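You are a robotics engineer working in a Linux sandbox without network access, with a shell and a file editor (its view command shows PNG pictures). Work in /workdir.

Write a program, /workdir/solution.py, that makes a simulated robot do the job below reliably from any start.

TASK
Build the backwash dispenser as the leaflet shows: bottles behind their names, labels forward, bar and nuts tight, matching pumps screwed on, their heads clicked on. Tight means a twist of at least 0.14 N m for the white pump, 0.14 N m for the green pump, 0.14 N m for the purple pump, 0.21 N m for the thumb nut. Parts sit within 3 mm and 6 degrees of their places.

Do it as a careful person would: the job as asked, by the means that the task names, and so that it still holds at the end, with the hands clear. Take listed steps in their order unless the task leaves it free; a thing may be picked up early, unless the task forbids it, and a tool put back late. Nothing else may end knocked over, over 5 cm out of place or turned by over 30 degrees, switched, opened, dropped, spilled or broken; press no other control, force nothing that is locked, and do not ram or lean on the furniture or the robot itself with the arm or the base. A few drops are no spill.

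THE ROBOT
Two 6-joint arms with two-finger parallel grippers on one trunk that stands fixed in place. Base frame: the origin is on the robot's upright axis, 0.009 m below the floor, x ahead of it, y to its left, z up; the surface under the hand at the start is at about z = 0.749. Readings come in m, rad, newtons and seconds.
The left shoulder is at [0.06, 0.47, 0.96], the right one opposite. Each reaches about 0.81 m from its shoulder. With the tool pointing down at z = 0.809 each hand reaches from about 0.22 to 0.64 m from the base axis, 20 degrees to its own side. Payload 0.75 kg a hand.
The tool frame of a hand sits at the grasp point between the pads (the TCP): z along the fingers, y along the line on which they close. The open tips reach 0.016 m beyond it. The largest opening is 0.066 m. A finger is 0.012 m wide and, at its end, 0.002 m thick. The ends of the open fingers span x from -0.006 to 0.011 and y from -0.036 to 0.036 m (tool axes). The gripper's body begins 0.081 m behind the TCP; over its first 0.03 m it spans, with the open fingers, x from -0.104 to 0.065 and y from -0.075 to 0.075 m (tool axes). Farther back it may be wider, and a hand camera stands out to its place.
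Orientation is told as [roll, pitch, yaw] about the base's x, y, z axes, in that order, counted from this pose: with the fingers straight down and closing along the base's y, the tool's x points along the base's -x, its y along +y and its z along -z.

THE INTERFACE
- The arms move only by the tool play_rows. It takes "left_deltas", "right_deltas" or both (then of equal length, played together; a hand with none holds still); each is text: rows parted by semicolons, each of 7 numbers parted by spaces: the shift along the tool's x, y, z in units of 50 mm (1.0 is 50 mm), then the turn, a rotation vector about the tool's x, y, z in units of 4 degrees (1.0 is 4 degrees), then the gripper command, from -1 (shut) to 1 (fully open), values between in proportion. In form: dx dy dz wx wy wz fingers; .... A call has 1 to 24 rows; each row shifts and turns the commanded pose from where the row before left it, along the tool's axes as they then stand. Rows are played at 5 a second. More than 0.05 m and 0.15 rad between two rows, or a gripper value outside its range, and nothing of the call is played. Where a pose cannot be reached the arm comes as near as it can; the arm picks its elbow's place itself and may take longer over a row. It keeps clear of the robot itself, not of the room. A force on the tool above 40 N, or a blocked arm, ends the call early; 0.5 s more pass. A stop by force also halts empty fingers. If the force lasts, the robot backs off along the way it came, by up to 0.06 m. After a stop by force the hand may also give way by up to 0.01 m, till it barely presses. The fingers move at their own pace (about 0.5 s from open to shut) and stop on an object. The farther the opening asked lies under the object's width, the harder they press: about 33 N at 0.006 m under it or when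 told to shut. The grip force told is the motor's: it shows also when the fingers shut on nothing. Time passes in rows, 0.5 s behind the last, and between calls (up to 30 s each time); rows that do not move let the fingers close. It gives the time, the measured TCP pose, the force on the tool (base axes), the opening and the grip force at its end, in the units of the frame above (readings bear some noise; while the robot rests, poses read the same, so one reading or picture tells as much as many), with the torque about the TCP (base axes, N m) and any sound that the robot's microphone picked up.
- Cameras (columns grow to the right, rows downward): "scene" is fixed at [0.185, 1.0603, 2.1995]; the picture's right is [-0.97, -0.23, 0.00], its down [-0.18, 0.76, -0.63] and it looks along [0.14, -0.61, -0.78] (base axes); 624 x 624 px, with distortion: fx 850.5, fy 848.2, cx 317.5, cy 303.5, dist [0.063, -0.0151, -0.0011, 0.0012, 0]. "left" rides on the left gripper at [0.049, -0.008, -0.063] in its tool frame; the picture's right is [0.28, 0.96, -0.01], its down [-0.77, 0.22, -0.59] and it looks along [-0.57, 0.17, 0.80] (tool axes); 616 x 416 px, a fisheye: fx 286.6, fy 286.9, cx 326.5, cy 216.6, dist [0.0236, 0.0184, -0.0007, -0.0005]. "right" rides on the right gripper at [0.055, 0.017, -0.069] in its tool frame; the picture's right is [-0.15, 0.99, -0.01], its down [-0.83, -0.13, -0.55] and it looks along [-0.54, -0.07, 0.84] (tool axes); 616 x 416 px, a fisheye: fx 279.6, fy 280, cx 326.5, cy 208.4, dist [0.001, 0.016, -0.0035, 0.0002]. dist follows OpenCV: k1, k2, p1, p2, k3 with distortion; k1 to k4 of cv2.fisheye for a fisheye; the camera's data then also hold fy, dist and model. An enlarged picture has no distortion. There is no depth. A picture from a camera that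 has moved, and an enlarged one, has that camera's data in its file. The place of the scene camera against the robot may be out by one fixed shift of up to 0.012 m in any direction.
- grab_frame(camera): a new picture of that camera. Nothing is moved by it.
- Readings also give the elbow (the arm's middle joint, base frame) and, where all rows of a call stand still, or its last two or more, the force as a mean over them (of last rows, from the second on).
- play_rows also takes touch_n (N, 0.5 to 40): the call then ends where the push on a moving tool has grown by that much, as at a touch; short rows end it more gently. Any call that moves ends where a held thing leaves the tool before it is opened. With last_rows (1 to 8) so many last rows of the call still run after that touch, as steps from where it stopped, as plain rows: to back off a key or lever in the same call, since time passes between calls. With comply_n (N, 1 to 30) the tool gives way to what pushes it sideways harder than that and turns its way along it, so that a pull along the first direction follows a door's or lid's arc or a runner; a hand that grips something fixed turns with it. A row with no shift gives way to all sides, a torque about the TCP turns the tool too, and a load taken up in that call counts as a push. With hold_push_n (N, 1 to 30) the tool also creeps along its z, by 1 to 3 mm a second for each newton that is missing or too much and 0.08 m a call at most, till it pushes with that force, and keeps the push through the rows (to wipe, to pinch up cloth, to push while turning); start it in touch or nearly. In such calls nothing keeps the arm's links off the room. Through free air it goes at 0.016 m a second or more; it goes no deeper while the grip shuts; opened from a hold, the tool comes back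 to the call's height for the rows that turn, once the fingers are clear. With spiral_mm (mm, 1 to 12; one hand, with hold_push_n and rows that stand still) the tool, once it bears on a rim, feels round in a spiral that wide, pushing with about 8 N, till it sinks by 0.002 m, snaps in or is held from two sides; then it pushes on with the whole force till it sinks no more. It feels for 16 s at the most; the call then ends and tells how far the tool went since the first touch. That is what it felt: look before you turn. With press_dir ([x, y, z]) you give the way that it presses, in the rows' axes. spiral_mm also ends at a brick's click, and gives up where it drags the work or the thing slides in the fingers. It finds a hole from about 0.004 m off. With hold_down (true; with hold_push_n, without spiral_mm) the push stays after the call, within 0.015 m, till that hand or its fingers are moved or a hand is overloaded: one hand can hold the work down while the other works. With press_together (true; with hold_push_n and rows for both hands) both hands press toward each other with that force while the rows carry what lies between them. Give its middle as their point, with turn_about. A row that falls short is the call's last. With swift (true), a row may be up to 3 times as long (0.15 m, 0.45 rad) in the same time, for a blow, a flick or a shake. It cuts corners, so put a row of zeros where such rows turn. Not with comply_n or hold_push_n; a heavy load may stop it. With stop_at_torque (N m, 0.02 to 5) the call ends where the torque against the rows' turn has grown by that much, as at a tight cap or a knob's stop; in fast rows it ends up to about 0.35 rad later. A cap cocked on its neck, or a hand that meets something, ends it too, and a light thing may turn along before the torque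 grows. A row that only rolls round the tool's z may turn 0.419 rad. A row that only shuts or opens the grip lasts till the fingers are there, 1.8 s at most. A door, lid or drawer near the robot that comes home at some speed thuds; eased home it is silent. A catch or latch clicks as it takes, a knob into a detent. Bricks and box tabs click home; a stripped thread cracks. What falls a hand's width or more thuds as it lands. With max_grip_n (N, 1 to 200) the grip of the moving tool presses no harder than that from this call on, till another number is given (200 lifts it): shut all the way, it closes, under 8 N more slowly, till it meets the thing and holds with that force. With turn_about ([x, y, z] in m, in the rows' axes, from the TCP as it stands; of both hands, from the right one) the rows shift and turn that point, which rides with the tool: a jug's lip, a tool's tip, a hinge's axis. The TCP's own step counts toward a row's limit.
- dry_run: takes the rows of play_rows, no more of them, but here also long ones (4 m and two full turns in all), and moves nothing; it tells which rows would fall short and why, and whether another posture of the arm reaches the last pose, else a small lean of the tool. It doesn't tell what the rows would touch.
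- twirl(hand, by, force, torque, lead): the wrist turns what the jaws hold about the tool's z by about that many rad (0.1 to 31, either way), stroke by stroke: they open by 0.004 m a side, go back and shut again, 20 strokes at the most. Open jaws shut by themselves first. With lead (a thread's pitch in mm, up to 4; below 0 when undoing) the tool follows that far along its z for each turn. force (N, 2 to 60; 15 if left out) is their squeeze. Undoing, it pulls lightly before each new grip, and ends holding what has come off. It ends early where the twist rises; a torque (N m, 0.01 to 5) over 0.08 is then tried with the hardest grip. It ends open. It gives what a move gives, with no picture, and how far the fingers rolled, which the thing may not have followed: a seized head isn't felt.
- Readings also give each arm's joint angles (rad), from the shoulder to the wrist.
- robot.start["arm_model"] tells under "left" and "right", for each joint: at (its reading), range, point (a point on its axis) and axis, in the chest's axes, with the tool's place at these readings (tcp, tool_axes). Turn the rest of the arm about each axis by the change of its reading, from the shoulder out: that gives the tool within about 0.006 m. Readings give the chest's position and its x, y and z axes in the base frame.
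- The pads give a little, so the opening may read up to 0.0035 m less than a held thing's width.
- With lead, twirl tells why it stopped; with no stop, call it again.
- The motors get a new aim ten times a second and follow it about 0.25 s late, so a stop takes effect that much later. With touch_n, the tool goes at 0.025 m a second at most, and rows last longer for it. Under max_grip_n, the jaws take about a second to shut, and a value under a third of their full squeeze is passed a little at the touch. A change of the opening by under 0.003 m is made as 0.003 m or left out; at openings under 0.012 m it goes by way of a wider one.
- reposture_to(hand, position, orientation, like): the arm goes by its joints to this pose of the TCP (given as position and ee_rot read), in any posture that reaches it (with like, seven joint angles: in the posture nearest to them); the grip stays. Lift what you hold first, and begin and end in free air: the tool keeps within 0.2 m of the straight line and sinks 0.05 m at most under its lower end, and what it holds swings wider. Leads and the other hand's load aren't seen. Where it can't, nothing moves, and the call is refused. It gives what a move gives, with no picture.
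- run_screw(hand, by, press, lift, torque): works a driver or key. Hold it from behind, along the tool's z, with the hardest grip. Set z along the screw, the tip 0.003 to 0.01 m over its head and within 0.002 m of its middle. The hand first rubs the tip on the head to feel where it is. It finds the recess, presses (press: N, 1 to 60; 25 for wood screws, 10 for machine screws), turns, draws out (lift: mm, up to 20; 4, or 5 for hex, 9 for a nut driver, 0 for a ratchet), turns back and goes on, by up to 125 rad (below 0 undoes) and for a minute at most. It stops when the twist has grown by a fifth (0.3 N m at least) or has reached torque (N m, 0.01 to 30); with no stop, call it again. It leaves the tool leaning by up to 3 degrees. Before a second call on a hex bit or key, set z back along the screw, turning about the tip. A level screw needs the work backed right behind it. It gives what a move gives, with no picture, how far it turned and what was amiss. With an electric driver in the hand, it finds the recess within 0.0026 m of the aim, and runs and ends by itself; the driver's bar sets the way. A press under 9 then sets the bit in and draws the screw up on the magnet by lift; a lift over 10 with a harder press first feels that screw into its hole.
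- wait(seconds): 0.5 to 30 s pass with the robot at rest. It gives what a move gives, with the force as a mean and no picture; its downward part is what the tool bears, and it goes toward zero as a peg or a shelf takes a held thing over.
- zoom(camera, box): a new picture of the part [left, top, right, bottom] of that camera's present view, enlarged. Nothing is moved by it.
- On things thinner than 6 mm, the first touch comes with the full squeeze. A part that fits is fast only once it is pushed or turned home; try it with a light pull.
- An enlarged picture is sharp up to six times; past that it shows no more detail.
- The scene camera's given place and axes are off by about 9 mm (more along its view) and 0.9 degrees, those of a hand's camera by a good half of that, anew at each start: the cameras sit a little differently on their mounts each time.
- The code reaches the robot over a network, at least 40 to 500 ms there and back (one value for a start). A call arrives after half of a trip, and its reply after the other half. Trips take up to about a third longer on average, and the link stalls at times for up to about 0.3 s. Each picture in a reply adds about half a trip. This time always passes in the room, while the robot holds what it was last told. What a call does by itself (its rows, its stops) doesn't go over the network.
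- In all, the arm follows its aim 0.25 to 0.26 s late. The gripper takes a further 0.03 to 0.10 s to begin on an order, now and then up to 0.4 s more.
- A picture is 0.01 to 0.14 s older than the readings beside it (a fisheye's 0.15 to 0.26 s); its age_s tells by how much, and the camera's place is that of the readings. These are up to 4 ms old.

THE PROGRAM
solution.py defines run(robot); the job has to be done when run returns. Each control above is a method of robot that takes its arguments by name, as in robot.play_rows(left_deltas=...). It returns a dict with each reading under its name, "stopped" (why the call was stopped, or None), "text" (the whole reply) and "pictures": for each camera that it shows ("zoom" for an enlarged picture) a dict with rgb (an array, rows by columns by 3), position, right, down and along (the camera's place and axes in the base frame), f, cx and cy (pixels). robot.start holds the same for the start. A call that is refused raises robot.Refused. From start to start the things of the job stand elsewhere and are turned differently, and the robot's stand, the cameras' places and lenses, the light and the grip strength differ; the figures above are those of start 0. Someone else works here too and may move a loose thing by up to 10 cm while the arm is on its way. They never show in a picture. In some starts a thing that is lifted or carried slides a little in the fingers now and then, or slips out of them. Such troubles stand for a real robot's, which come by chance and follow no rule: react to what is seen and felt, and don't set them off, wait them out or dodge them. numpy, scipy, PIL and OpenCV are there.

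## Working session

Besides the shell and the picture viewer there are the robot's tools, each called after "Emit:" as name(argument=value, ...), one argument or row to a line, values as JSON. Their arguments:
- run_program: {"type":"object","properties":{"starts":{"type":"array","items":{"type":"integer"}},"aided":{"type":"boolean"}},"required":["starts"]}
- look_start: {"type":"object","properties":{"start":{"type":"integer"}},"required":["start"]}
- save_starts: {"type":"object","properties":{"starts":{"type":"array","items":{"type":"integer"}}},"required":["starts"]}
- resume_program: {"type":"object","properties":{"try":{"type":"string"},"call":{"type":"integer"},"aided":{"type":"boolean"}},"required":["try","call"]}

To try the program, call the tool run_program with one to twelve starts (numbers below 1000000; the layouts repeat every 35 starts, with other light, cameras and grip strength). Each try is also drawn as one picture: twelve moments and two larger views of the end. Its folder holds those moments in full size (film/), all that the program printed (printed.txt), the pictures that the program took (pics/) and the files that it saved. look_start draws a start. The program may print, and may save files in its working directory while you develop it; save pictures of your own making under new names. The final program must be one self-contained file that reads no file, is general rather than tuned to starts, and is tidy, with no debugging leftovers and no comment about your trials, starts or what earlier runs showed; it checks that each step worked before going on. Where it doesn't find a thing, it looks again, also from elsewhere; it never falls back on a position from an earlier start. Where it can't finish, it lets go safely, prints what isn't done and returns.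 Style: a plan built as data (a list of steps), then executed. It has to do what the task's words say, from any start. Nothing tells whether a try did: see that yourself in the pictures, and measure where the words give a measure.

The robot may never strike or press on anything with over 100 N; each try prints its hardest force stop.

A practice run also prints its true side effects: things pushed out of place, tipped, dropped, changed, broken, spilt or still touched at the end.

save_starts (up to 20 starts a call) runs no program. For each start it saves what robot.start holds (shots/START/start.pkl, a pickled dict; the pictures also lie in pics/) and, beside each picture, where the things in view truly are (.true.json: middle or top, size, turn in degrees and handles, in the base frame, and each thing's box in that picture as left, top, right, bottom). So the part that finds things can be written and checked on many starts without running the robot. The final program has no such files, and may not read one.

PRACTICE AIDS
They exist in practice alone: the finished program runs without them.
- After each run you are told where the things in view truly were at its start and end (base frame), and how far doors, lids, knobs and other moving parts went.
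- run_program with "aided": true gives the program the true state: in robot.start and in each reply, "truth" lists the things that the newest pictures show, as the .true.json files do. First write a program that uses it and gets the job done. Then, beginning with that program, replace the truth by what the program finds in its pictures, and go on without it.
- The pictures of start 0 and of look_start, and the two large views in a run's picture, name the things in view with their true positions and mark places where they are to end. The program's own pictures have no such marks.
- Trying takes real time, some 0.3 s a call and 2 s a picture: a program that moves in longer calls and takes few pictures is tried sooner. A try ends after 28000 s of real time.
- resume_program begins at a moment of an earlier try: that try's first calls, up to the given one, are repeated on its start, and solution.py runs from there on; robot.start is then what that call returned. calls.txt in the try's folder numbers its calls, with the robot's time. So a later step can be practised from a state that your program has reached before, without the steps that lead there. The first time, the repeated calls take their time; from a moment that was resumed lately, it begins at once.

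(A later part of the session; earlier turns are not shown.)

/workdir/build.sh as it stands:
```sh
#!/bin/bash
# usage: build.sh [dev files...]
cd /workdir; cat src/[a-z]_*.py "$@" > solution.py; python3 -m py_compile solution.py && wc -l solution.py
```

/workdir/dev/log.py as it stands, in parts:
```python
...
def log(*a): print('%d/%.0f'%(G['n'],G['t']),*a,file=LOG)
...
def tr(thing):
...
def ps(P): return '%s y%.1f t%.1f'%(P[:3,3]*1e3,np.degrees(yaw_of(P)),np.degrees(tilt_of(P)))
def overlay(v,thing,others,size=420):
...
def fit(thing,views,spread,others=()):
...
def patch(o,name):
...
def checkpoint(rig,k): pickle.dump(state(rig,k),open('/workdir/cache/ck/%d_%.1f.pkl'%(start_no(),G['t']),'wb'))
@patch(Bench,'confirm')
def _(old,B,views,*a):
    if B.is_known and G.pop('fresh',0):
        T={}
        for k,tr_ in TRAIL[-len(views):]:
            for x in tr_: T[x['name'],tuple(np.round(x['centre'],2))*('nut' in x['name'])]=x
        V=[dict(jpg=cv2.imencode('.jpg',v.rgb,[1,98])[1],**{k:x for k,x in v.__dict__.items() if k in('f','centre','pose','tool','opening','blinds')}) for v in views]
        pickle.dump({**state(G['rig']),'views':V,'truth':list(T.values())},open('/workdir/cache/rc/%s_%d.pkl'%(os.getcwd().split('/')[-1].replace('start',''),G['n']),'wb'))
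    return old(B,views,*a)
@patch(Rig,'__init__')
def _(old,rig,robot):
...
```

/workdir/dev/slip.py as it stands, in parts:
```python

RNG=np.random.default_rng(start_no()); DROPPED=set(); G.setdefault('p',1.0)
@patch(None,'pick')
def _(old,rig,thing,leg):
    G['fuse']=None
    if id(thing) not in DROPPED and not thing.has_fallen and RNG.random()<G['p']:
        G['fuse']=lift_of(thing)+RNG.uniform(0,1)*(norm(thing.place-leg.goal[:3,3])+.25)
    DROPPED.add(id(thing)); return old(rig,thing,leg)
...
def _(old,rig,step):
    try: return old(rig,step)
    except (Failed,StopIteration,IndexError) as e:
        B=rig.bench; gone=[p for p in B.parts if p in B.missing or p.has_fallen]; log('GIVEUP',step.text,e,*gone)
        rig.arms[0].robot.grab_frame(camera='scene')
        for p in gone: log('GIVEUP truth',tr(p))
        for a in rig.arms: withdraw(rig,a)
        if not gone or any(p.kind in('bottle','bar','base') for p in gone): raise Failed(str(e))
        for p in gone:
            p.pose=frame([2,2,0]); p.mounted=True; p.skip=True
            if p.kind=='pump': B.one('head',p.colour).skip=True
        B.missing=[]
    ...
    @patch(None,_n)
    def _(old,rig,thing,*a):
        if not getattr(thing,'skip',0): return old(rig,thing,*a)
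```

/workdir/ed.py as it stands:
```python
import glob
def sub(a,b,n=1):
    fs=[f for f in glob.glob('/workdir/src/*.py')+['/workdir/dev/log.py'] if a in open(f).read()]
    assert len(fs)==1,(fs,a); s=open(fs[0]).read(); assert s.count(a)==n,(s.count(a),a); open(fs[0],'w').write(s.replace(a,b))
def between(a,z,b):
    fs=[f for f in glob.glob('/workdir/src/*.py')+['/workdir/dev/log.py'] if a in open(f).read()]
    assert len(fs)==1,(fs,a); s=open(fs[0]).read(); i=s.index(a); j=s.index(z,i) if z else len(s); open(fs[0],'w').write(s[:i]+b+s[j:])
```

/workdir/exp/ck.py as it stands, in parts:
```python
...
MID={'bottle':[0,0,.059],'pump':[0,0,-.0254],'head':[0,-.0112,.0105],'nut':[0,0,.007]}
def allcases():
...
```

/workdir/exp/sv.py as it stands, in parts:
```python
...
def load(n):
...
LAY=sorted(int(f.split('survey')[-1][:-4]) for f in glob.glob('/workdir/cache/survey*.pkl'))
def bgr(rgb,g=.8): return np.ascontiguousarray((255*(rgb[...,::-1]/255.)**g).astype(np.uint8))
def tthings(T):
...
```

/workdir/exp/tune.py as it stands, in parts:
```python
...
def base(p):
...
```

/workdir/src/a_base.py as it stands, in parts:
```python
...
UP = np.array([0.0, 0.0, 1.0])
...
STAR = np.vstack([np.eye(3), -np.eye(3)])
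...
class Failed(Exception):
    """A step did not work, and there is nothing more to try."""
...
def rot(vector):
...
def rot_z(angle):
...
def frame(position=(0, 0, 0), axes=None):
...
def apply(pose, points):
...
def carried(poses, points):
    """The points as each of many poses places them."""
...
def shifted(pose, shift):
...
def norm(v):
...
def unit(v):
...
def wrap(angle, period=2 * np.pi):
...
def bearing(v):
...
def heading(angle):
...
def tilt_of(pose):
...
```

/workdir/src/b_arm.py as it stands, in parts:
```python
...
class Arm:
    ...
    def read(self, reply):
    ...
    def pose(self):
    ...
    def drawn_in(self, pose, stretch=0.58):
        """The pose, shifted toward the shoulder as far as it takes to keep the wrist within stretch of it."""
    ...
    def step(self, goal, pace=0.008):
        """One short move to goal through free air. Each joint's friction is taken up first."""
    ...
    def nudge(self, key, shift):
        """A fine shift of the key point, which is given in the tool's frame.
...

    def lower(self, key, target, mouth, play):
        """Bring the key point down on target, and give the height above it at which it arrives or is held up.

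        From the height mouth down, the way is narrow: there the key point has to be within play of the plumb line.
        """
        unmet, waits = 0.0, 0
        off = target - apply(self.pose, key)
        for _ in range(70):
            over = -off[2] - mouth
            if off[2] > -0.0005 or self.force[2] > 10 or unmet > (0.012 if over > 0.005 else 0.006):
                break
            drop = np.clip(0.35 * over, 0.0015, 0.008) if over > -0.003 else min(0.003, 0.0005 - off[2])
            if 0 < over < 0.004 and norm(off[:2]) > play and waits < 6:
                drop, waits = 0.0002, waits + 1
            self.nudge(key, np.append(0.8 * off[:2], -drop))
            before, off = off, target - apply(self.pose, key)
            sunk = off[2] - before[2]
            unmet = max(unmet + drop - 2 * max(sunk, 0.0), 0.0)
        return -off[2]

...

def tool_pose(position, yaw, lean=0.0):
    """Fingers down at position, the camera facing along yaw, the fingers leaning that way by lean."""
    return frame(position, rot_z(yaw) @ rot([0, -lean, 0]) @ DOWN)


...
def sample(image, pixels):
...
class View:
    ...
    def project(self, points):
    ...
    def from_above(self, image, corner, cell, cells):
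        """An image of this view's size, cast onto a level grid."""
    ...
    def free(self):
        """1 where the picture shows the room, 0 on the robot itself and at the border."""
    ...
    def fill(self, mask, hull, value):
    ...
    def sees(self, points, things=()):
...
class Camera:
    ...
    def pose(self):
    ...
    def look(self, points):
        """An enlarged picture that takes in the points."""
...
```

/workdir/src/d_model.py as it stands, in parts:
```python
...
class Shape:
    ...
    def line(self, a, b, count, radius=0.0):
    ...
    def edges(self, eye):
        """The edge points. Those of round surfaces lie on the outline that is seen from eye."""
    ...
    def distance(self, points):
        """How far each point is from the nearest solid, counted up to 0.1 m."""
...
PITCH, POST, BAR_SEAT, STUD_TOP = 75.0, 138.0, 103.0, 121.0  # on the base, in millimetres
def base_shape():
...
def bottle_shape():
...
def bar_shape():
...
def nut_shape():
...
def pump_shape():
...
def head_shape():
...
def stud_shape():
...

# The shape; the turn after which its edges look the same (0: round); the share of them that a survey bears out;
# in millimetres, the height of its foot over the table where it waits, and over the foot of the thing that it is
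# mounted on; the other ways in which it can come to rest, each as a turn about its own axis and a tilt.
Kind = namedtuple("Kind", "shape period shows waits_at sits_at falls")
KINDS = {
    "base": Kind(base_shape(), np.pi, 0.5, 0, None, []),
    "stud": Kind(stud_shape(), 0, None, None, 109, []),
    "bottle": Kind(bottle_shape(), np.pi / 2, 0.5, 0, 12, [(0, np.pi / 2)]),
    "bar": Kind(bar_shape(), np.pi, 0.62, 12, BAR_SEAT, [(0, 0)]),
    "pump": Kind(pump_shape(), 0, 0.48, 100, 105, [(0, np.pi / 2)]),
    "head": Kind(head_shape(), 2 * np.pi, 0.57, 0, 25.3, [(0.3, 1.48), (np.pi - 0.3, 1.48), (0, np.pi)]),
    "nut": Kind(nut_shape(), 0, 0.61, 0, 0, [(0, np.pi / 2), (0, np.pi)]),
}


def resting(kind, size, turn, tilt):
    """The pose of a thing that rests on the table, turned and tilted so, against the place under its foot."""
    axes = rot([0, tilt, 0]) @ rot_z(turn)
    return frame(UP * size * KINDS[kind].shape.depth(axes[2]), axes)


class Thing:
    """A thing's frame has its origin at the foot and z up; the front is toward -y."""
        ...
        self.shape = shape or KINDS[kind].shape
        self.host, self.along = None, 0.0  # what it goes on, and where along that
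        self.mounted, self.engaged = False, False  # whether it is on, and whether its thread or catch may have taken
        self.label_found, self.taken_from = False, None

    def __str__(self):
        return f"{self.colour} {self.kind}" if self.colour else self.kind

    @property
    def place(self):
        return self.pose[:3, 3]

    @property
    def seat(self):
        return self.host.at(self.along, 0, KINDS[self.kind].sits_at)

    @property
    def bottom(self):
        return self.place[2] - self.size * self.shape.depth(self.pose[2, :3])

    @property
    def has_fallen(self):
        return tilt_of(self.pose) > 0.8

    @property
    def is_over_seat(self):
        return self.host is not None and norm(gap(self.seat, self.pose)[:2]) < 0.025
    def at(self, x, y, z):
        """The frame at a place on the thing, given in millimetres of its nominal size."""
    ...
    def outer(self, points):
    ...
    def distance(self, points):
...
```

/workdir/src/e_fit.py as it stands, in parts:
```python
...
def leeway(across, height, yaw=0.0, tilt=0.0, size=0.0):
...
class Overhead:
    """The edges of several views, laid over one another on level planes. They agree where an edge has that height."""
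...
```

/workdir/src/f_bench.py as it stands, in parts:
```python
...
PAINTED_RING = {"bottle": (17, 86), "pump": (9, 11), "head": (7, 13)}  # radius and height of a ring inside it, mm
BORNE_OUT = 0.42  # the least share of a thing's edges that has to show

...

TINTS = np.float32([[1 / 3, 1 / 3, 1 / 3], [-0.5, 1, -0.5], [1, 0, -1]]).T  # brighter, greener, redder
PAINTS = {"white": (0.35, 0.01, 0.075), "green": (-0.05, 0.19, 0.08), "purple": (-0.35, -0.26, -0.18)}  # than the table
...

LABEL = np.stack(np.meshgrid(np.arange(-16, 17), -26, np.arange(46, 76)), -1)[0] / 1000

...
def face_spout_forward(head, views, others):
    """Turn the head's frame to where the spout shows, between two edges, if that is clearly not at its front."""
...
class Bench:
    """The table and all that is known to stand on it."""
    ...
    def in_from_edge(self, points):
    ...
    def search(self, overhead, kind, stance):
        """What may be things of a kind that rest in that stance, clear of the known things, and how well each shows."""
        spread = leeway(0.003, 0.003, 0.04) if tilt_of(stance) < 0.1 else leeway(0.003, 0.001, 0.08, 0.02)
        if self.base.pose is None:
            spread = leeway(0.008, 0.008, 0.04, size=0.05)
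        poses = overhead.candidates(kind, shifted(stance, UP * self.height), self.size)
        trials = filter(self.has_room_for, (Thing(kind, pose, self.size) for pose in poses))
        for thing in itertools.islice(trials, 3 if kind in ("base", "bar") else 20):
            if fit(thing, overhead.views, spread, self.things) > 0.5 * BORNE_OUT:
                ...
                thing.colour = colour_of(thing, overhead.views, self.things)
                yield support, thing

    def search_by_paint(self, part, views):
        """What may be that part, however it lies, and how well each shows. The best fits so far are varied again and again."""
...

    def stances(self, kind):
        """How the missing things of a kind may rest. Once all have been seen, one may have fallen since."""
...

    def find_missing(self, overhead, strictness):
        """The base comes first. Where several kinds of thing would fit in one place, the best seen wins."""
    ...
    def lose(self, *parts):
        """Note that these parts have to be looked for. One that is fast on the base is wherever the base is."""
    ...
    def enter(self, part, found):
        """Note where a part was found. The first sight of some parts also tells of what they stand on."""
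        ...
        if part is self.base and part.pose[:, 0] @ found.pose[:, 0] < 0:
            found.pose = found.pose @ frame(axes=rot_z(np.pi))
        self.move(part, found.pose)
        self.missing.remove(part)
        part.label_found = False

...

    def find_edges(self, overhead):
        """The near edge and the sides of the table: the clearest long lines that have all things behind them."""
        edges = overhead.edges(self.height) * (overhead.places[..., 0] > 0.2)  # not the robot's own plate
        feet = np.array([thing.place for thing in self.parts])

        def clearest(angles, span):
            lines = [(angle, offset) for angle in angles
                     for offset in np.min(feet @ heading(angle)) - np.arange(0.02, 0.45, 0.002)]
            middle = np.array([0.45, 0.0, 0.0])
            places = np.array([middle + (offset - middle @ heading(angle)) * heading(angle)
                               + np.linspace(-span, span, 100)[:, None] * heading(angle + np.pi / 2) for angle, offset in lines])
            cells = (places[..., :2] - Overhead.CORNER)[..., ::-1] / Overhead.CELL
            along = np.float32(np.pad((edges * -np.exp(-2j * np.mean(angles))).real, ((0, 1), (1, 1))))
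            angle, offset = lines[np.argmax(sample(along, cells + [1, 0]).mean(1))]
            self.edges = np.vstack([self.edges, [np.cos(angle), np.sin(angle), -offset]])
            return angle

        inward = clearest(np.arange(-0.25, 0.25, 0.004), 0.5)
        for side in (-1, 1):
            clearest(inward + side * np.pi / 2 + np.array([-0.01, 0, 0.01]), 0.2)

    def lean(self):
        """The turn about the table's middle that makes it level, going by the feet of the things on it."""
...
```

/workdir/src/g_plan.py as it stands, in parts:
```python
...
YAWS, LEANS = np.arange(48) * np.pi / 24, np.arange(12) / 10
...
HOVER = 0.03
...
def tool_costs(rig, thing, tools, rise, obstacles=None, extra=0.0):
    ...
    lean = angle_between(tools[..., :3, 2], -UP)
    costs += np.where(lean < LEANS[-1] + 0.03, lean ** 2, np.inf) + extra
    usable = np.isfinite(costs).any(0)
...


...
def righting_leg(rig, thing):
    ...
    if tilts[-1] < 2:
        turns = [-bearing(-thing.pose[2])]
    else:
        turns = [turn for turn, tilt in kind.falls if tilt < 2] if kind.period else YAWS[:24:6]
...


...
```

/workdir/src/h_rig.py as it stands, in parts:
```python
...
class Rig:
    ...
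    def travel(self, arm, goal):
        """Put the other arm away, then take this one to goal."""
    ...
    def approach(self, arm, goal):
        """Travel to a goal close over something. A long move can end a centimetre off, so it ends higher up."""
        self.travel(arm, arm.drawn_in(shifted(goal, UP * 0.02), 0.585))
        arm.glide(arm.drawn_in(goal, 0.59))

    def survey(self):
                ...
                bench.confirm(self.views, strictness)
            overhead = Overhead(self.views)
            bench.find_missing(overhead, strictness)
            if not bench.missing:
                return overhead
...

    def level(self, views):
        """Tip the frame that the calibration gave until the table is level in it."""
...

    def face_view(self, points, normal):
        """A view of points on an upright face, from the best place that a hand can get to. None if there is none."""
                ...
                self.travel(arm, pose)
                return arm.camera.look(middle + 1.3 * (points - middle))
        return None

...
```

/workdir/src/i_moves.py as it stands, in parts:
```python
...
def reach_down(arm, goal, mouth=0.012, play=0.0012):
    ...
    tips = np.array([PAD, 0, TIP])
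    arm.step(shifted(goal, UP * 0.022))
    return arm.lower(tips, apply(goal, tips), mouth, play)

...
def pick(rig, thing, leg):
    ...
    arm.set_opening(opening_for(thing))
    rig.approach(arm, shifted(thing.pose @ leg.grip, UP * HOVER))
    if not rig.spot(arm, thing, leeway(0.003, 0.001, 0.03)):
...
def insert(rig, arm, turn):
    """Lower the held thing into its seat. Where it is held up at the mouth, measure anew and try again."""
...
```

View /tmp/m.jpg

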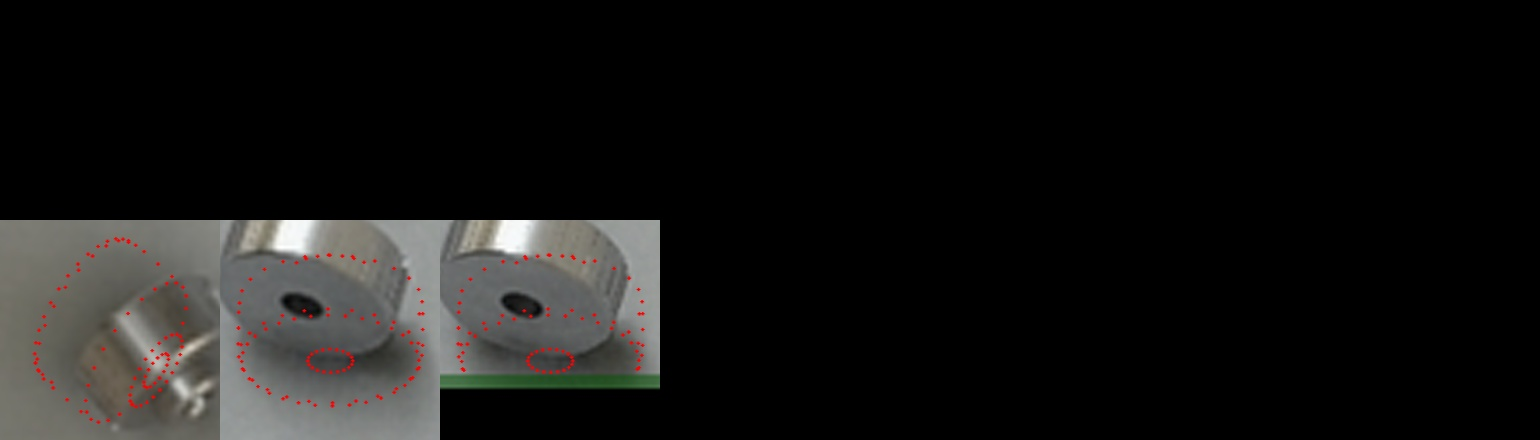

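```bash
cd /workdir && cp -r src cache/src_048 && cat > /tmp/e.py <<'E'
from ed import *
between('TINTS = np.float32','LABEL = np.stack','''TINTS = np.float32([[1 / 3, 1 / 3, 1 / 3], [-0.5, 1, -0.5], [1, 0, -1]]).T  # brighter, greener, redder than the table
PAINTS = {"white": (0.35, 0.01, 0.075), "green": (-0.05, 0.19, 0.08), "purple": (-0.35, -0.26, -0.18), "bar": (-0.9, 0, -0.03)}


def likeness(tint, paint):
    return np.exp(-0.5 * np.sum(((tint - paint) / ([0.18, 0.02, 0.025] + 0.22 * np.abs(paint))) ** 2, -1))


def painted(view, part, table):
    """How much each pixel looks like the part, going by the given points on the table. A nut only glitters."""
    if part.kind == "nut":
        grey, width = view.log.mean(-1), 0.008 * view.f / np.median(norm(table - view.eye))
        glitter = cv2.GaussianBlur(np.abs(grey - cv2.GaussianBlur(grey, (0, 0), width / 4)), (0, 0), width / 3)
        return np.clip((glitter - np.median(sample(glitter, view.project(table)))) / 0.025, 0, 1)
    tint = (view.log - np.median(sample(view.log, view.project(table)), 0)) @ TINTS
    paint = likeness(tint, PAINTS[part.colour or part.kind])
    return paint / (paint + likeness(tint, np.zeros(3)) + 0.01)


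class Stain:
    """For each cell of the room over the table, how surely the views show a part's paint there on no known thing."""

    CELL = 0.004
    CELLS = (170, 360, 44)

    def __init__(self, bench, views, part):
        points = part.shape.edges(np.array([10.0, 0, 0])) * part.size
        points = points[norm(points - part.core) < (0.02 if part.kind == "pump" else 1)]  # its tube is bare
        self.points, self.core = points - 0.002 * unit(points - part.core), part.core
        self.radius = min(np.median(norm(self.points - part.core)), 0.04)
        self.corner, self.cells = np.array([0.15, -0.72, bench.height - self.CELL]), np.zeros(self.CELLS, np.float32)
        floor = self.corner + self.CELL * np.insert(np.stack(np.indices(self.CELLS[:2]), -1), 2, 1, -1)
        self.over_table = bench.in_from_edge(floor) > 0
        table = floor[self.over_table][::7]
        for view in views:
            votes = self.votes(view, part, table[view.sees(table, bench.things)], bench.things)
            votes /= sum(norm(other.eye - view.eye) < 0.001 for other in views) ** 0.3
            for level in range(1, self.CELLS[2]):
                corner = self.corner + UP * level * self.CELL
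                self.cells[..., level] += view.from_above(votes, corner, self.CELL, self.CELLS[:2])
        self.cells = np.clip(self.cells / 3, -1, 1)

    @staticmethod
    def votes(view, part, table, things):
        if len(table) < 20:
            return np.zeros(view.free.shape, np.float32)
        covered, explained = np.zeros((2, *view.free.shape), np.uint8)
        for thing in things:
            alike = part.colour in (None, thing.colour) or thing.kind in ("leaflet", "pump")
            for hull, mask in itertools.product(thing.shape.hulls, [covered] + [explained] * alike):
                view.fill(mask, thing.outer(hull), 1)
        paint = painted(view, part, table)
        return np.float32(view.free * (paint * (1 - explained) - (1 - paint) * (1.5 - 1.3 * covered)))

    def under(self, poses):
        """How much paint lies where the part would be, for each of the poses."""
        cells = np.moveaxis(carried(poses, self.points) - self.corner, -1, 0) / self.CELL
        return ndimage.map_coordinates(self.cells, cells, order=1, cval=-1).mean(-1)

    def blots(self):
        """The middles of blots of about the part's size, the strongest first."""
        cells = np.maximum(self.cells, 0) ** 2 * self.over_table[..., None]
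        blurred = ndimage.gaussian_filter(cells, 0.6 * self.radius / self.CELL, mode="constant")
        peaks = np.argwhere((blurred == ndimage.maximum_filter(blurred, 15)) & (blurred > 0.02))
        return list(self.corner + self.CELL * peaks[np.argsort(-blurred[tuple(peaks.T)])])

    def poses(self, middle, count):
        """Poses, each unlike the others, that lay the part into the blot at middle."""
        chance = np.random.default_rng(0)
        poses, merits = np.array([frame(middle)] * 300), np.full(300, -np.inf)
        for scatter in np.geomspace(3, 0.02, 70):
            trials = poses.copy()
            trials[:, :3, :3] = poses[:, :3, :3] @ Rotation.from_rotvec(chance.normal(0, scatter, (300, 3))).as_matrix()
            trials[:, :3, 3] += chance.normal(0, 0.02 * min(scatter, 0.3), (300, 3))
            found = self.under(trials @ frame(-self.core))
            poses[found > merits], merits = trials[found > merits], np.maximum(found, merits)
        poses = poses[np.argsort(-merits)] @ frame(-self.core)
        return list(poses[np.sort(np.unique(np.round(5 * poses[:, :3, 2]), axis=0, return_index=True)[1])[:count]])


''')
between('    def search_by_paint(self','    def stances(self','''    def search_at(self, part, views, place):
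        """The part as it best fits at that place, however it lies, and how well it shows.

        The best fits so far are varied again and again.
        """
        views = [view for view in views if view.sees(place + 0.02 * STAR).any()]
        stain, chance, found = Stain(self, views, part), np.random.default_rng(0), []
        poses = [part.pose] * int(norm(part.middle - place) < 0.02) + stain.poses(place, 16)
        while len(found) < 60 and (poses or found[0][0] > 0.3):
            if not poses:
                turn = rot([np.pi * (chance.random() < 0.3), 0, 0]) @ rot(chance.normal(0, [0.2, 0.2, 0.8]))
                hop = frame(part.core + chance.normal(0, 0.15 * stain.radius, 3), turn) @ frame(-part.core)
                poses.append(found[chance.integers(3)][1].pose @ hop)
            thing = Thing(part.kind, poses.pop(0), part.size)
            lever = min(0.03 / np.median(norm(stain.points - part.core)), 1)
            fit(thing, views, leeway(0.004, 0.004, 0.15 * lever, 0.15 * lever), self.things)
            support = fit(thing, views, leeway(0.0015, 0.0015, 0.05 * lever, 0.05 * lever), self.things)
            if part.kind == "head" and support > max([0.4] + [merit - 0.15 for merit, _ in found]):
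                face_spout_forward(thing, views, self.things)
                support = fit(thing, views, leeway(0.001, 0.001, 0.03, 0.03), self.things)
            sunk, paint = max(self.height - 0.004 - thing.bottom, 0), stain.under(thing.pose[None])[0]
            found.append((self.in_sight(thing, views) * support - 15 * sunk + min(paint - 0.15, 0), thing))
            found.sort(key=lambda entry: -entry[0])
            if found[0][0] > 0.78:
                break
        return found[0]

    def in_sight(self, thing, views):
        """Whether the views add up to at least one full view of the thing."""
        return sum(view.sees(thing.outer(thing.shape.points), self.things).mean() for view in views) > 1

''')
sub('''                yield support, thing
''','''                yield support * self.in_sight(thing, overhead.views), thing
''')
sub('''            found.pose = found.pose @ frame(axes=rot_z(np.pi))
''','''            found.pose = found.pose @ frame(axes=rot_z(np.pi))
        if part.kind == "bar" and found.pose[2, 2] < 0:
            found.pose = found.at(0, 0, 6) @ frame(axes=rot([np.pi, 0, 0]))
''')
sub('''    @property
    def seat(self):''','''    @property
    def core(self):
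        """The middle of its bulk, in its own frame."""
        return UP * KINDS[self.kind].core_at * self.size / 1000

    @property
    def middle(self):
        return apply(self.pose, self.core)

    @property
    def seat(self):''')
between('# The shape; the turn after','def resting(','''# The shape; the turn after which its edges look the same (0: round); the share of them that a survey bears out;
# in millimetres, the height of its bulk's middle over its foot, of its foot over the table where it waits, and of
# its foot over that of the thing that it is mounted on; the other ways in which it can come to rest on the table,
# each as a turn about its own axis and a tilt.
Kind = namedtuple("Kind", "shape period shows core_at waits_at sits_at falls")
KINDS = {
    "base": Kind(base_shape(), np.pi, 0.5, 16, 0, None, []),
    "stud": Kind(stud_shape(), 0, None, 6, None, 109, []),
    "bottle": Kind(bottle_shape(), np.pi / 2, 0.5, 48, 0, 12, [(0, np.pi / 2)]),
    "bar": Kind(bar_shape(), np.pi, 0.62, 3, 12, BAR_SEAT, [(0, 0)]),
    "pump": Kind(pump_shape(), 0, 0.48, 9, 100, 105, [(0, np.pi / 2)]),
    "head": Kind(head_shape(), 2 * np.pi, 0.57, 11, 0, 25.3, [(0.3, 1.48), (np.pi - 0.3, 1.48), (0, np.pi)]),
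    "nut": Kind(nut_shape(), 0, 0.61, 8.7, 0, 0, [(0, np.pi / 2), (0, np.pi)]),
}


''')
sub('''            overhead = Overhead(self.views)
            bench.find_missing(overhead, strictness)
''','''            overhead, lost = Overhead(self.views), list(bench.missing) if bench.is_known else []
            bench.find_missing(overhead, strictness)
            for part in lost:
                if bench.base not in (part, *bench.missing):
                    self.track_down(part, strictness)
''')
sub('''    def level(self, views):''','''    def track_down(self, part, strictness):
        """Look closely, from all round, at one place after another where a lost part may be."""
        bench, places = self.bench, [part.middle] * (part not in self.bench.missing)
        bench.lose(part)
        stain = Stain(bench, self.views, part)
        places += [blot for blot in stain.blots() if not places or norm(blot - places[0]) > 0.03]
        for place in places[:4]:
            reach = np.clip(1.3 * norm(part.shape.points - part.core).max(), 0.06, 0.17)
            views = [self.face_view(place + 0.005 * STAR, heading(angle), reach) for angle in (np.pi, 1.2, -1.2)]
            views = self.views + [*filter(None, views), self.scene.look(place + reach * STAR)]
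            support, found = bench.search_at(part, views, place)
            if support > strictness * KINDS[part.kind].shows:
                self.views = views
                return bench.enter(part, found)

    def level(self, views):''')
sub("def face_view(self, points, normal):","def face_view(self, points, normal, margin=0.0):")
sub("return arm.camera.look(middle + 1.3 * (points - middle))","return arm.camera.look(middle + np.vstack([1.3 * (points - middle), margin * STAR]))")
# slanted way in
sub('''        self.travel(arm, arm.drawn_in(shifted(goal, UP * 0.02), 0.585))''','''        self.travel(arm, arm.drawn_in(backed_off(goal, 0.02), 0.585))''')
sub('''def tool_pose(position''','''def way_out(tool):
    """The steepest way up that doesn't move the fingers toward what is between them."""
    return unit(UP - tool[:3, 1] * tool[2, 1])


def backed_off(tool, distance):
    return shifted(tool, distance * way_out(tool))


def tool_pose(position''')
sub('''    def lower(self, key, target, mouth, play):
        """Bring the key point down on target, and give the height above it at which it arrives or is held up.

        From the height mouth down, the way is narrow: there the key point has to be within play of the plumb line.
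        """
        unmet, waits = 0.0, 0
        off = target - apply(self.pose, key)
''','''    def lower(self, key, target, mouth, play, line=UP):
        """Bring the key point down on target, and give the height above it at which it arrives or is held up.

        From the height mouth down, the way is narrow: there the key point has to be within play of the line.
        """
        unmet, waits, slant = 0.0, 0, line[:2] / line[2]
        off = target - apply(self.pose, key)
''')
sub('''            if 0 < over < 0.004 and norm(off[:2]) > play and waits < 6:
                drop, waits = 0.0002, waits + 1
            self.nudge(key, np.append(0.8 * off[:2], -drop))
''','''            aside = off[:2] - slant * off[2]
            if 0 < over < 0.004 and norm(aside) > play and waits < 6:
                drop, waits = 0.0002, waits + 1
            self.nudge(key, np.append(0.8 * aside - slant * drop, -drop))
''')
sub('''    arm.step(shifted(goal, UP * 0.022))
    return arm.lower(tips, apply(goal, tips), mouth, play)''','''    arm.step(backed_off(goal, 0.022))
    return arm.lower(tips, apply(goal, tips), mouth, play, way_out(goal))''')
sub("rig.approach(arm, shifted(thing.pose @ leg.grip, UP * HOVER))","rig.approach(arm, backed_off(thing.pose @ leg.grip, HOVER))")
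sub("costs += np.where(lean < LEANS[-1] + 0.03, lean ** 2, np.inf) + extra","costs += np.where(lean < LEANS[-1] + 0.03, lean ** 2, np.inf) + 20 * tools[..., 2, 1] ** 2 + extra")
sub('''        turns = [-bearing(-thing.pose[2])]
''','''        turn = -bearing(-thing.pose[2])
        turns = [turn - wrap(turn, kind.period) * (thing.kind == "bottle")]
''')
E
PYTHONPATH=. python3 /tmp/e.py; cat > exp/t9.py <<'E'
exec(open('/workdir/exp/ck.py').read())
import re
for i,(name,g) in enumerate(allcases()):
    if i%2!=int(sys.argv[1]) or len(sys.argv)>2 and not re.search(sys.argv[2],name): continue
    rig,p,V,T=g(); B=rig.bench; t0=time.time(); bl=Stain(B,V,p).blots(); d=[norm(b-T['centre']) for b in bl]
    k=next((k for k,x in enumerate(d) if x<(.055 if p.kind=='pump' else .03)),None); out=''
    if k is not None: s,t=B.search_at(p,V,bl[k]); out='%.2f err %.0f tilt %.0f'%(s,1e3*norm(t.outer(MID[p.kind])-T['centre']),np.degrees(tilt_of(t.pose)))
    print(name,p,'t',T['tilt'],'rank',k,'of',len(bl),out,'%.0fs'%(time.time()-t0),flush=True)
E
(python3 exp/t9.py 0 > /tmp/a.txt 2>&1 & python3 exp/t9.py 1 > /tmp/b.txt 2>&1; wait); cat /tmp/a.txt /tmp/b.txt | sort -k3,3 -k2,2
```

```text
rt51_222 green bottle t 88 rank 0 of 1 0.64 err 3 tilt 87 16s
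rt55_352 green bottle t 90 rank 0 of 1 0.53 err 34 tilt 125 10s
rt63_516 green bottle t 0 rank 0 of 1 0.68 err 4 tilt 0 11s
rt66_486 green bottle t 90 rank 0 of 1 0.70 err 5 tilt 90 26s
rt51_442 purple bottle t 117 rank 0 of 1 0.70 err 3 tilt 117 17s
rt60_538 purple bottle t 0 rank None of 0  2s
rt63_625 purple bottle t 104 rank 0 of 1 0.62 err 3 tilt 104 15s
rt66_673 purple bottle t 9 rank 0 of 1 0.67 err 6 tilt 9 18s
rt53_179 white bottle t 90 rank 0 of 5 0.27 err 13 tilt 177 5s
rt63_300 white bottle t 90 rank 0 of 4 0.69 err 4 tilt 90 15s
rt67_441 white bottle t 81 rank 0 of 3 0.37 err 15 tilt 100 19s
drop35_1 green head t 85 rank 0 of 6 0.74 err 2 tilt 86 56s
drop36_1 green head t 180 rank 0 of 1 0.76 err 1 tilt 178 31s
drop37_1 green head t 180 rank 0 of 7 0.73 err 5 tilt 178 47s
drop38_1 green head t 85 rank 0 of 3 0.67 err 3 tilt 84 41s
drop39_1 green head t 180 rank 0 of 2 0.75 err 5 tilt 178 39s
drop40_1 green head t 180 rank 0 of 3 0.73 err 5 tilt 180 43s
drop35_0 white head t 180 rank 1 of 20 0.85 err 3 tilt 180 4s
drop36_0 white head t 0 rank 2 of 16 0.81 err 2 tilt 1 3s
drop37_0 white head t 85 rank 3 of 20 0.83 err 5 tilt 89 3s
drop38_0 white head t 85 rank 1 of 14 0.76 err 2 tilt 84 50s
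drop39_0 white head t 85 rank 2 of 14 0.84 err 6 tilt 84 4s
drop40_0 white head t 180 rank 3 of 20 0.79 err 5 tilt 178 3s
drop35_6 green pump t 90 rank 0 of 6 0.68 err 4 tilt 91 12s
drop36_6 green pump t 90 rank None of 0  1s
drop37_6 green pump t 90 rank 0 of 4 0.63 err 5 tilt 89 7s
drop38_6 green pump t 90 rank 0 of 3 0.49 err 3 tilt 88 7s
drop39_6 green pump t 90 rank 0 of 2 0.61 err 3 tilt 89 9s
drop40_6 green pump t 90 rank 0 of 3 0.70 err 5 tilt 90 8s
t55_1095 green pump t 90 rank None of 0  1s
t55_1300 purple pump t 90 rank 0 of 1 0.54 err 1 tilt 92 24s
drop35_5 white pump t 90 rank 1 of 16 0.74 err 3 tilt 91 16s
drop36_5 white pump t 90 rank None of 13  1s
drop37_5 white pump t 90 rank 1 of 21 0.68 err 5 tilt 91 18s
drop38_5 white pump t 90 rank 1 of 12 0.57 err 2 tilt 90 17s
drop39_5 white pump t 90 rank 3 of 15 0.73 err 6 tilt 91 16s
drop40_5 white pump t 90 rank None of 14  1s
rt55_965 white pump t 73 rank 1 of 3 0.70 err 1 tilt 73 13s
rt61_769 white pump t 8 rank 3 of 13 0.67 err 64 tilt 169 14s
```

```bash
cd /workdir && cat > exp/t12.py <<'E'
exec(open('/workdir/exp/ck.py').read())
import re
rows=[]
for i,(name,g) in enumerate(allcases()):
    if not re.search(sys.argv[1],name): continue
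    rig,p,V,T=g(); B=rig.bench; S=Stain(B,V,p); bl=S.blots(); c=np.array(T['centre'])
    near=min(B.things,key=lambda t:t.distance(c[None])[0])
    print(name,p,c*1e3,'edge %.0f'%(1e3*B.in_from_edge(c)),near,'%.0f'%(1e3*near.distance(c[None])[0]),[(np.int_(b*1e3).tolist()) for b in bl[:4]])
    ims=[]
    for q in [c]+bl[:4]:
        v=max(V,key=lambda v:v.sees(q+.02*STAR,B.things).sum()/norm(v.eye-q)**.2); x=v.project(q); h=.06*v.f/norm(v.eye-q); k=80/h
        im=bgr(v.rgb); im[v.free==0,1]=150; ims.append(cv2.warpAffine(im,np.array([[k,0,80-x[0]*k],[0,k,80-x[1]*k]]),(160,160)))
    rows.append(np.hstack((ims+[ims[0]*0]*5)[:5]))
rows+=[rows[0]*0]*(len(rows)%2); cv2.imwrite('/tmp/m.jpg',np.hstack([np.vstack(rows[:len(rows)//2]),np.vstack(rows[len(rows)//2:])]))
E
python3 exp/t12.py '60_538|55_1095|drop36_[56]|drop40_[05]|drop37_0|53_179|67_441|61_769'
```

```text
rt53_179 white bottle [303.  55. 791.] edge 78 base 24 [[298, 52, 781], [790, -307, 893], [806, 300, 841], [762, 384, 869]]
t55_1095 green pump [ 621. -143.  748.] edge 356 leaflet 22 []
rt60_538 purple bottle [620. 227. 794.] edge 278 robot 100 []
rt61_769 white pump [355.  41. 834.] edge 138 bar 0 [[802, 468, 869], [402, 92, 745], [378, 96, 845], [362, 40, 873]]
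rt67_441 white bottle [468. 236. 781.] edge 214 rest 30 [[457, 240, 778], [794, -271, 894], [445, -175, 758]]
drop36_5 white pump [ 569. -624.  754.] edge -73 rest 100 [[810, -371, 891], [810, 312, 895], [806, -484, 887], [802, 504, 887]]
drop36_6 green pump [  20. -585.   14.] edge -226 rest 100 []
drop37_0 white head [ 394. -342.  757.] edge 69 white pump 50 [[810, 368, 898], [574, -179, 766], [806, 548, 902], [410, -339, 762]]
drop40_0 white head [ 503. -469.  757.] edge 197 stand 57 [[806, 388, 893], [810, -412, 897], [810, -352, 897], [486, -463, 757]]
drop40_5 white pump [  69. -427.   22.] edge -236 rest 100 [[806, 384, 893], [810, -412, 897], [810, -352, 897], [650, -659, 793]]
```

View /tmp/m.jpg

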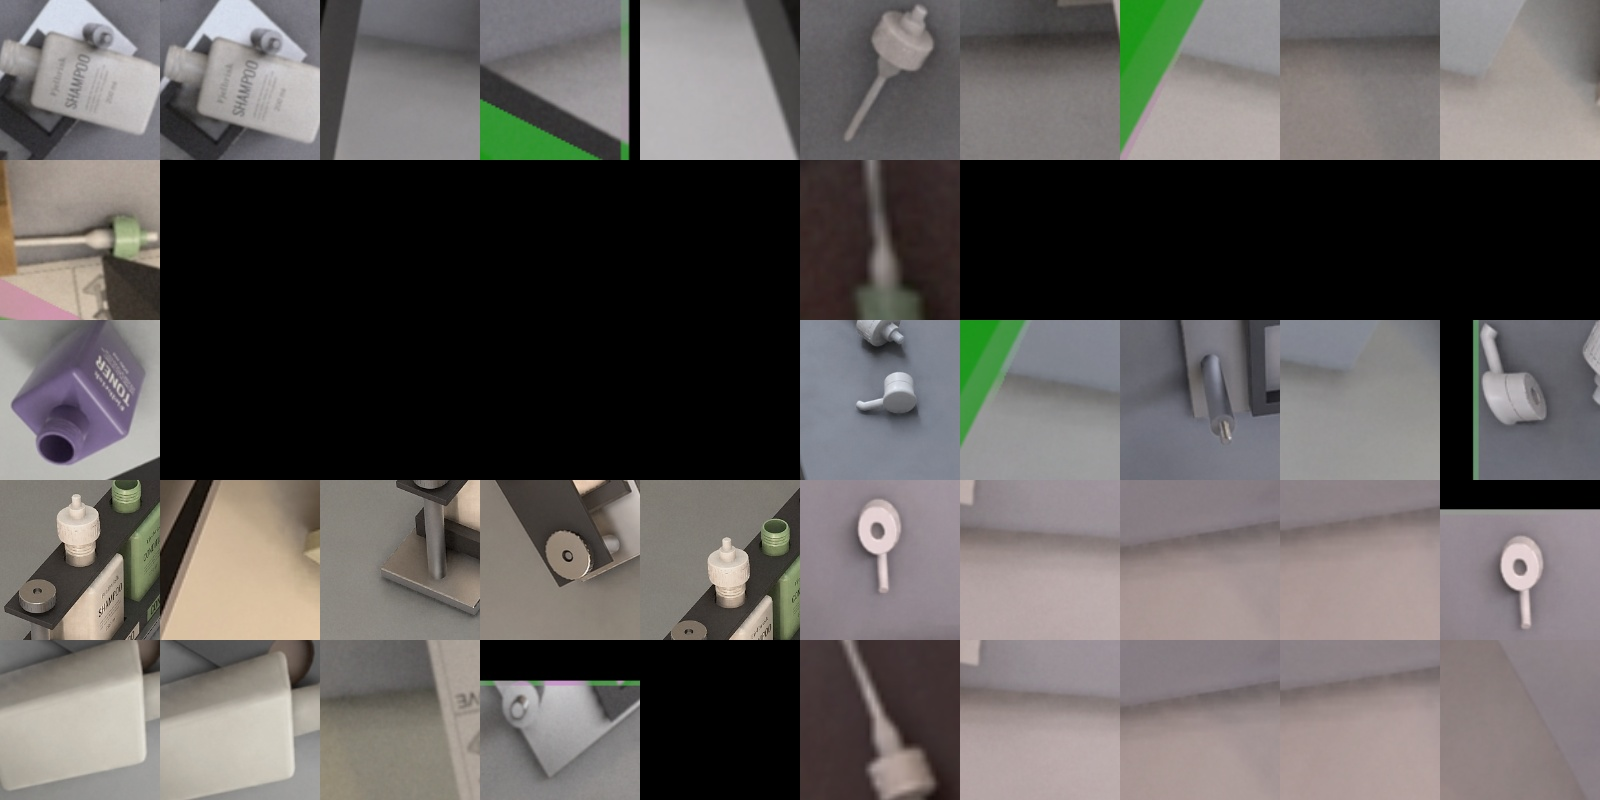

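```bash
cd /workdir && python3 - <<'E'
import pickle,glob,numpy as np
for s in list(range(72,97)):
    f=sorted(glob.glob('cache/ck/%d_*.pkl'%s))
    if not f: continue
    E=pickle.load(open(f[-1],'rb'))['B'][2]; d=E@[.45,0,1]; print(s,'near %.2f ang %.0f sides %.2f %.2f width %.2f'%(.45-d[0],np.degrees(np.arctan2(E[0,1],E[0,0])),d[1],d[2],d[1]+d[2]),end=' | ' if s%2 else '\n')
E
```

```text
72 near 0.31 ang 1 sides 0.60 0.70 width 1.30
73 near 0.29 ang 2 sides 0.63 0.67 width 1.30 | 74 near 0.20 ang 7 sides 0.73 0.56 width 1.29
75 near 0.30 ang 1 sides 0.61 0.68 width 1.30 | 76 near 0.26 ang -7 sides 0.68 0.61 width 1.28
77 near 0.23 ang -1 sides 0.68 0.62 width 1.29 | 78 near 0.32 ang 4 sides 0.56 0.73 width 1.29
79 near 0.30 ang 2 sides 0.70 0.59 width 1.30 | 80 near 0.19 ang 2 sides 0.65 0.65 width 1.30
81 near 0.28 ang 0 sides 0.59 0.70 width 1.29 | 82 near 0.25 ang -4 sides 0.65 0.64 width 1.30
83 near 0.31 ang -7 sides 0.64 0.66 width 1.30 | 84 near 0.24 ang 5 sides 0.72 0.57 width 1.29
85 near 0.31 ang 5 sides 0.66 0.58 width 1.24 | 86 near 0.20 ang 3 sides 0.56 0.54 width 1.10
87 near 0.32 ang 1 sides 0.61 0.68 width 1.30 | 88 near 0.23 ang 2 sides 0.60 0.70 width 1.30
89 near 0.25 ang 4 sides 0.62 0.68 width 1.30 | 90 near 0.27 ang -4 sides 0.64 0.65 width 1.30
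91 near 0.25 ang -4 sides 0.61 0.69 width 1.29 | 92 near 0.22 ang -2 sides 0.50 0.58 width 1.08
93 near 0.21 ang -1 sides 0.64 0.66 width 1.30 | 94 near 0.24 ang 4 sides 0.64 0.66 width 1.30
95 near 0.32 ang -6 sides 0.52 0.75 width 1.27 | 96 near 0.22 ang -2 sides 0.53 0.65 width 1.18
```

```bash
cd /workdir && cat > /tmp/e.py <<'E'
from ed import *
between('    def find_edges(self','    def lean(self','''    def find_edges(self, overhead):
        """The table's near edge is the clearest long line that has all things behind it. Its sides are square to that."""
        edges = overhead.edges(self.height) * (overhead.places[..., 0] > 0.2)  # not the robot's own plate
        across, middle = np.float32(np.pad(-edges.real, ((0, 1), (1, 1)))), np.array([0.45, 0.0, 0.0])

        def clearness(angle, offset, span=0.5):
            places = middle + (offset - middle @ heading(angle)) * heading(angle) \\
                + np.linspace(-span, span, 100)[:, None] * heading(angle + np.pi / 2)
            cells = (places[:, :2] - Overhead.CORNER)[:, ::-1] / Overhead.CELL
            return np.cos(2 * angle) * sample(across, cells + [1, 0]).mean()

        def offsets(angle):
            return min(part.place @ heading(angle) for part in self.parts) - np.arange(0.02, 0.45, 0.002)

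        lines = [(angle, offset) for angle in np.arange(-0.25, 0.25, 0.004) for offset in offsets(angle)]
        inward, near = max(lines, key=lambda line: clearness(*line))
        left = inward + np.pi / 2
        side = max(offsets(left), key=lambda offset: sum(clearness(left, offset + end, 0.2) for end in (0, TABLE_WIDTH)))
        self.edges = np.array([heading(inward) - UP * near, heading(left) - UP * side, UP * (side + TABLE_WIDTH) - heading(left)])

''')
sub('''BORNE_OUT = 0.42''','''TABLE_WIDTH = 1.295
BORNE_OUT = 0.42''')
sub('''        self.over_table = bench.in_from_edge(floor) > 0
        table = floor[self.over_table][::7]
''','''        over_table = bench.in_from_edge(floor) > 0
        propped = np.minimum(bench.base.distance(floor), bench.fixtures["stand"].distance(floor)) < 0.05
        self.within = over_table[..., None] & (propped[..., None] | (np.arange(self.CELLS[2]) < 16))
        table = floor[over_table][::7]
''')
sub("cells = np.maximum(self.cells, 0) ** 2 * self.over_table[..., None]","cells = np.maximum(self.cells, 0) ** 2 * self.within")
sub('''or thing.kind in ("leaflet", "pump")
''','''or part.colour == "white" and thing.kind in ("leaflet", "pump", "nut")
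''')
sub("for place in places[:4]:","for place in places[:5]:")
E
PYTHONPATH=. python3 /tmp/e.py; cat exp/t1.py; (python3 exp/t9.py 0 '_[05]$|1095|769' > /tmp/a.txt 2>&1 & python3 exp/t9.py 1 '_[05]$|1095|769' > /tmp/b.txt 2>&1; wait); cat /tmp/a.txt /tmp/b.txt | sort -k3,3 -k2,2 | cut -d' ' -f1,6-13 | tr '\n' ';'
```

```text
exec(open('/workdir/exp/sv.py').read())
_s=Bench.search
def s2(self,o,k,w):
    r=list(_s(self,o,k,w)); S.extend(r); return r
Bench.search=s2
for n in LAY[int(sys.argv[1])::2]:
    views,T,P=load(n); views=views[-14:]; S=[]
    B=Bench(); B.find_leaflet(P); t=time.time(); B.find_missing(Overhead(views),1); TT=tthings(T)
    true=lambda f:any(t.kind==f.kind and norm(t.place-f.place)<.02 for t in TT.values())
    print(n,[str(m) for m in B.missing],all(true(p) for p in B.parts if p.kind!='stud'),' '.join('%s %.2f'%(k,min(s for s,f in S if f.kind==k and true(f))) for k in KINDS if k!='stud'),'FALSE',['%s %.2f'%(f.kind,s) for s,f in S if not true(f)])
drop35_0 rank 0 of 8 0.85 err 3 tilt;drop36_0 rank 0 of 8 0.81 err 2 tilt;drop37_0 rank 1 of 13 0.83 err 5 tilt;drop38_0 rank 0 of 5 0.76 err 2 tilt;drop39_0 rank 0 of 6 0.84 err 6 tilt;drop40_0 rank 0 of 9 0.79 err 5 tilt;t55_1095 rank 0 of 5 0.58 err 30 tilt;drop35_5 rank 0 of 8 0.74 err 3 tilt;drop36_5 rank None of 5  1s;drop37_5 rank 0 of 13 0.68 err 5 tilt;drop38_5 rank 0 of 5 0.57 err 2 tilt;drop39_5 rank 0 of 7 0.73 err 6 tilt;drop40_5 rank None of 7  1s;rt61_769 rank 0 of 6 0.67 err 64 tilt;
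```

```bash
cd /workdir && cat >> exp/t11.py <<'E'
t0=time.time(); bl=Stain(B,V,b).blots(); print([np.int_(x*1e3).tolist() for x in bl[:6]],len(bl))
for x in bl[:4]: s,t=B.search_at(b,V,x); print('%.2f'%s,t.middle*1e3,np.degrees(tilt_of(t.pose)),time.time()-t0)
E
python3 exp/t11.py | tail -7 & python3 - <<'E'
import sys
exec(open('/workdir/exp/sv.py').read())
for n in LAY[::2]:
    views,T,P=load(n); views=views[-14:]; B=Bench(); TT=tthings(T); B.parts=list(TT.values()); B.height=TT['dispenser base'].place[2]; t0=time.time(); B.find_edges(Overhead(views)); E=B.edges; d=E@[.45,0,1]
    print(n,'near %.2f ang %.0f sides %.2f %.2f'%(.45-d[0],np.degrees(np.arctan2(E[0,1],E[0,0])),d[1],d[2]),'%.1f'%(time.time()-t0))
E
wait
python3 - <<'E'
s=open('/workdir/dev/slip.py').read()
s=s.replace("RNG.random()<G['p']:","RNG.random()<G['p'].get(thing.kind,0):").replace("G.setdefault('p',1.0)","G['p']=dict(bottle=.25,bar=.6,nut=.8,pump=.7,head=.9); G['quick']=1")
s=s.replace("""    def _(old,rig,thing,*a):
        if not getattr(thing,'skip',0): return""","""    def _(old,rig,thing,*a,_n=_n):
        if not getattr(thing,'skip',0) and (_n=='carry_in' or not G['quick']): return""")
s=s.replace("        if not gone or any(p.kind in('bottle','bar','base') for p in gone): raise Failed(str(e))","        if not gone or any(p.kind in('bottle','bar','base') for p in gone): raise Failed(str(e))\n        print('GIVEUP',*gone)")
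open('/workdir/dev/slip.py','w').write(s)
s=open('/workdir/dev/log.py').read()
s=s.replace('''@patch(Bench,'confirm')
def _(old,B,views,*a):
    if B.is_known and G.pop('fresh',0):
        T={}''','''@patch(Bench,'search_at')
def _(old,B,part,views,place):
    dump(views,'at',part=B.parts.index(part),place=place); t0=time.process_time(); s,t=old(B,part,views,place); t.colour=part.colour; G['im']+=1
    log('  search#%d'%G['im'],part,place*1e3,'v%d %.2f'%(len(views),s),ps(t.pose),tr(t),'%.0fs'%(time.process_time()-t0))
    cv2.imwrite('f%03d.jpg'%G['im'],np.hstack([overlay(v,t,B.things) for v in views[-4:]])); return s,t
@patch(Bench,'confirm')
def _(old,B,views,*a):
    if B.is_known: dump(views,'sv')
    return old(B,views,*a)
@patch(None,'righting_leg')
def _(old,rig,thing): dump([],'rl',part=rig.bench.parts.index(thing)); return old(rig,thing)
def dump(views,tag,**extra):
        T={}''').replace("""'truth':list(T.values())},open('/workdir/cache/rc/%s_%d.pkl'%(os.getcwd().split('/')[-1].replace('start',''),G['n']),'wb'))
    return old(B,views,*a)
""","""'truth':list(T.values()),**extra},open('/workdir/cache/rc/%s_%d_%s.pkl'%(os.getcwd().split('/')[-1].replace('start',''),G['n'],tag),'wb'))
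""").replace("TRAIL[-len(views):]","TRAIL[-max(len(views),1):]")
open('/workdir/dev/log.py','w').write(s)
E
./build.sh dev/log.py dev/slip.py
```

```text
0 near 0.26 ang -2 sides 0.65 0.65 1.9
2 near 0.32 ang 1 sides 0.70 0.60 1.4
4 near 0.20 ang 7 sides 0.56 0.74 1.7
6 near 0.26 ang -7 sides 0.64 0.65 1.6
9 near 0.30 ang 2 sides 0.59 0.70 1.3
12 near 0.25 ang -4 sides 0.64 0.65 1.6
0.44 [173.7  -3.6 746.6] 96
0.43 [175.1 -29.7 746.3] 97
[[310, -167, 745], [510, 20, 749], [526, -167, 741], [322, 16, 753], [194, -39, 777], [445, -315, 745]] 45
0.67 [ 307.8 -166.3  746. ] 90.36922426840925 8.41806674003601
0.73 [501.3  12.  751.8] 68.77197207388107 17.311941623687744
0.39 [ 522.  -160.3  739.5] 121.14544564353443 29.58743906021118
0.76 [317.2  21.6 741.5] 79.05633228293121 35.83282399177551
2788 solution.py
```

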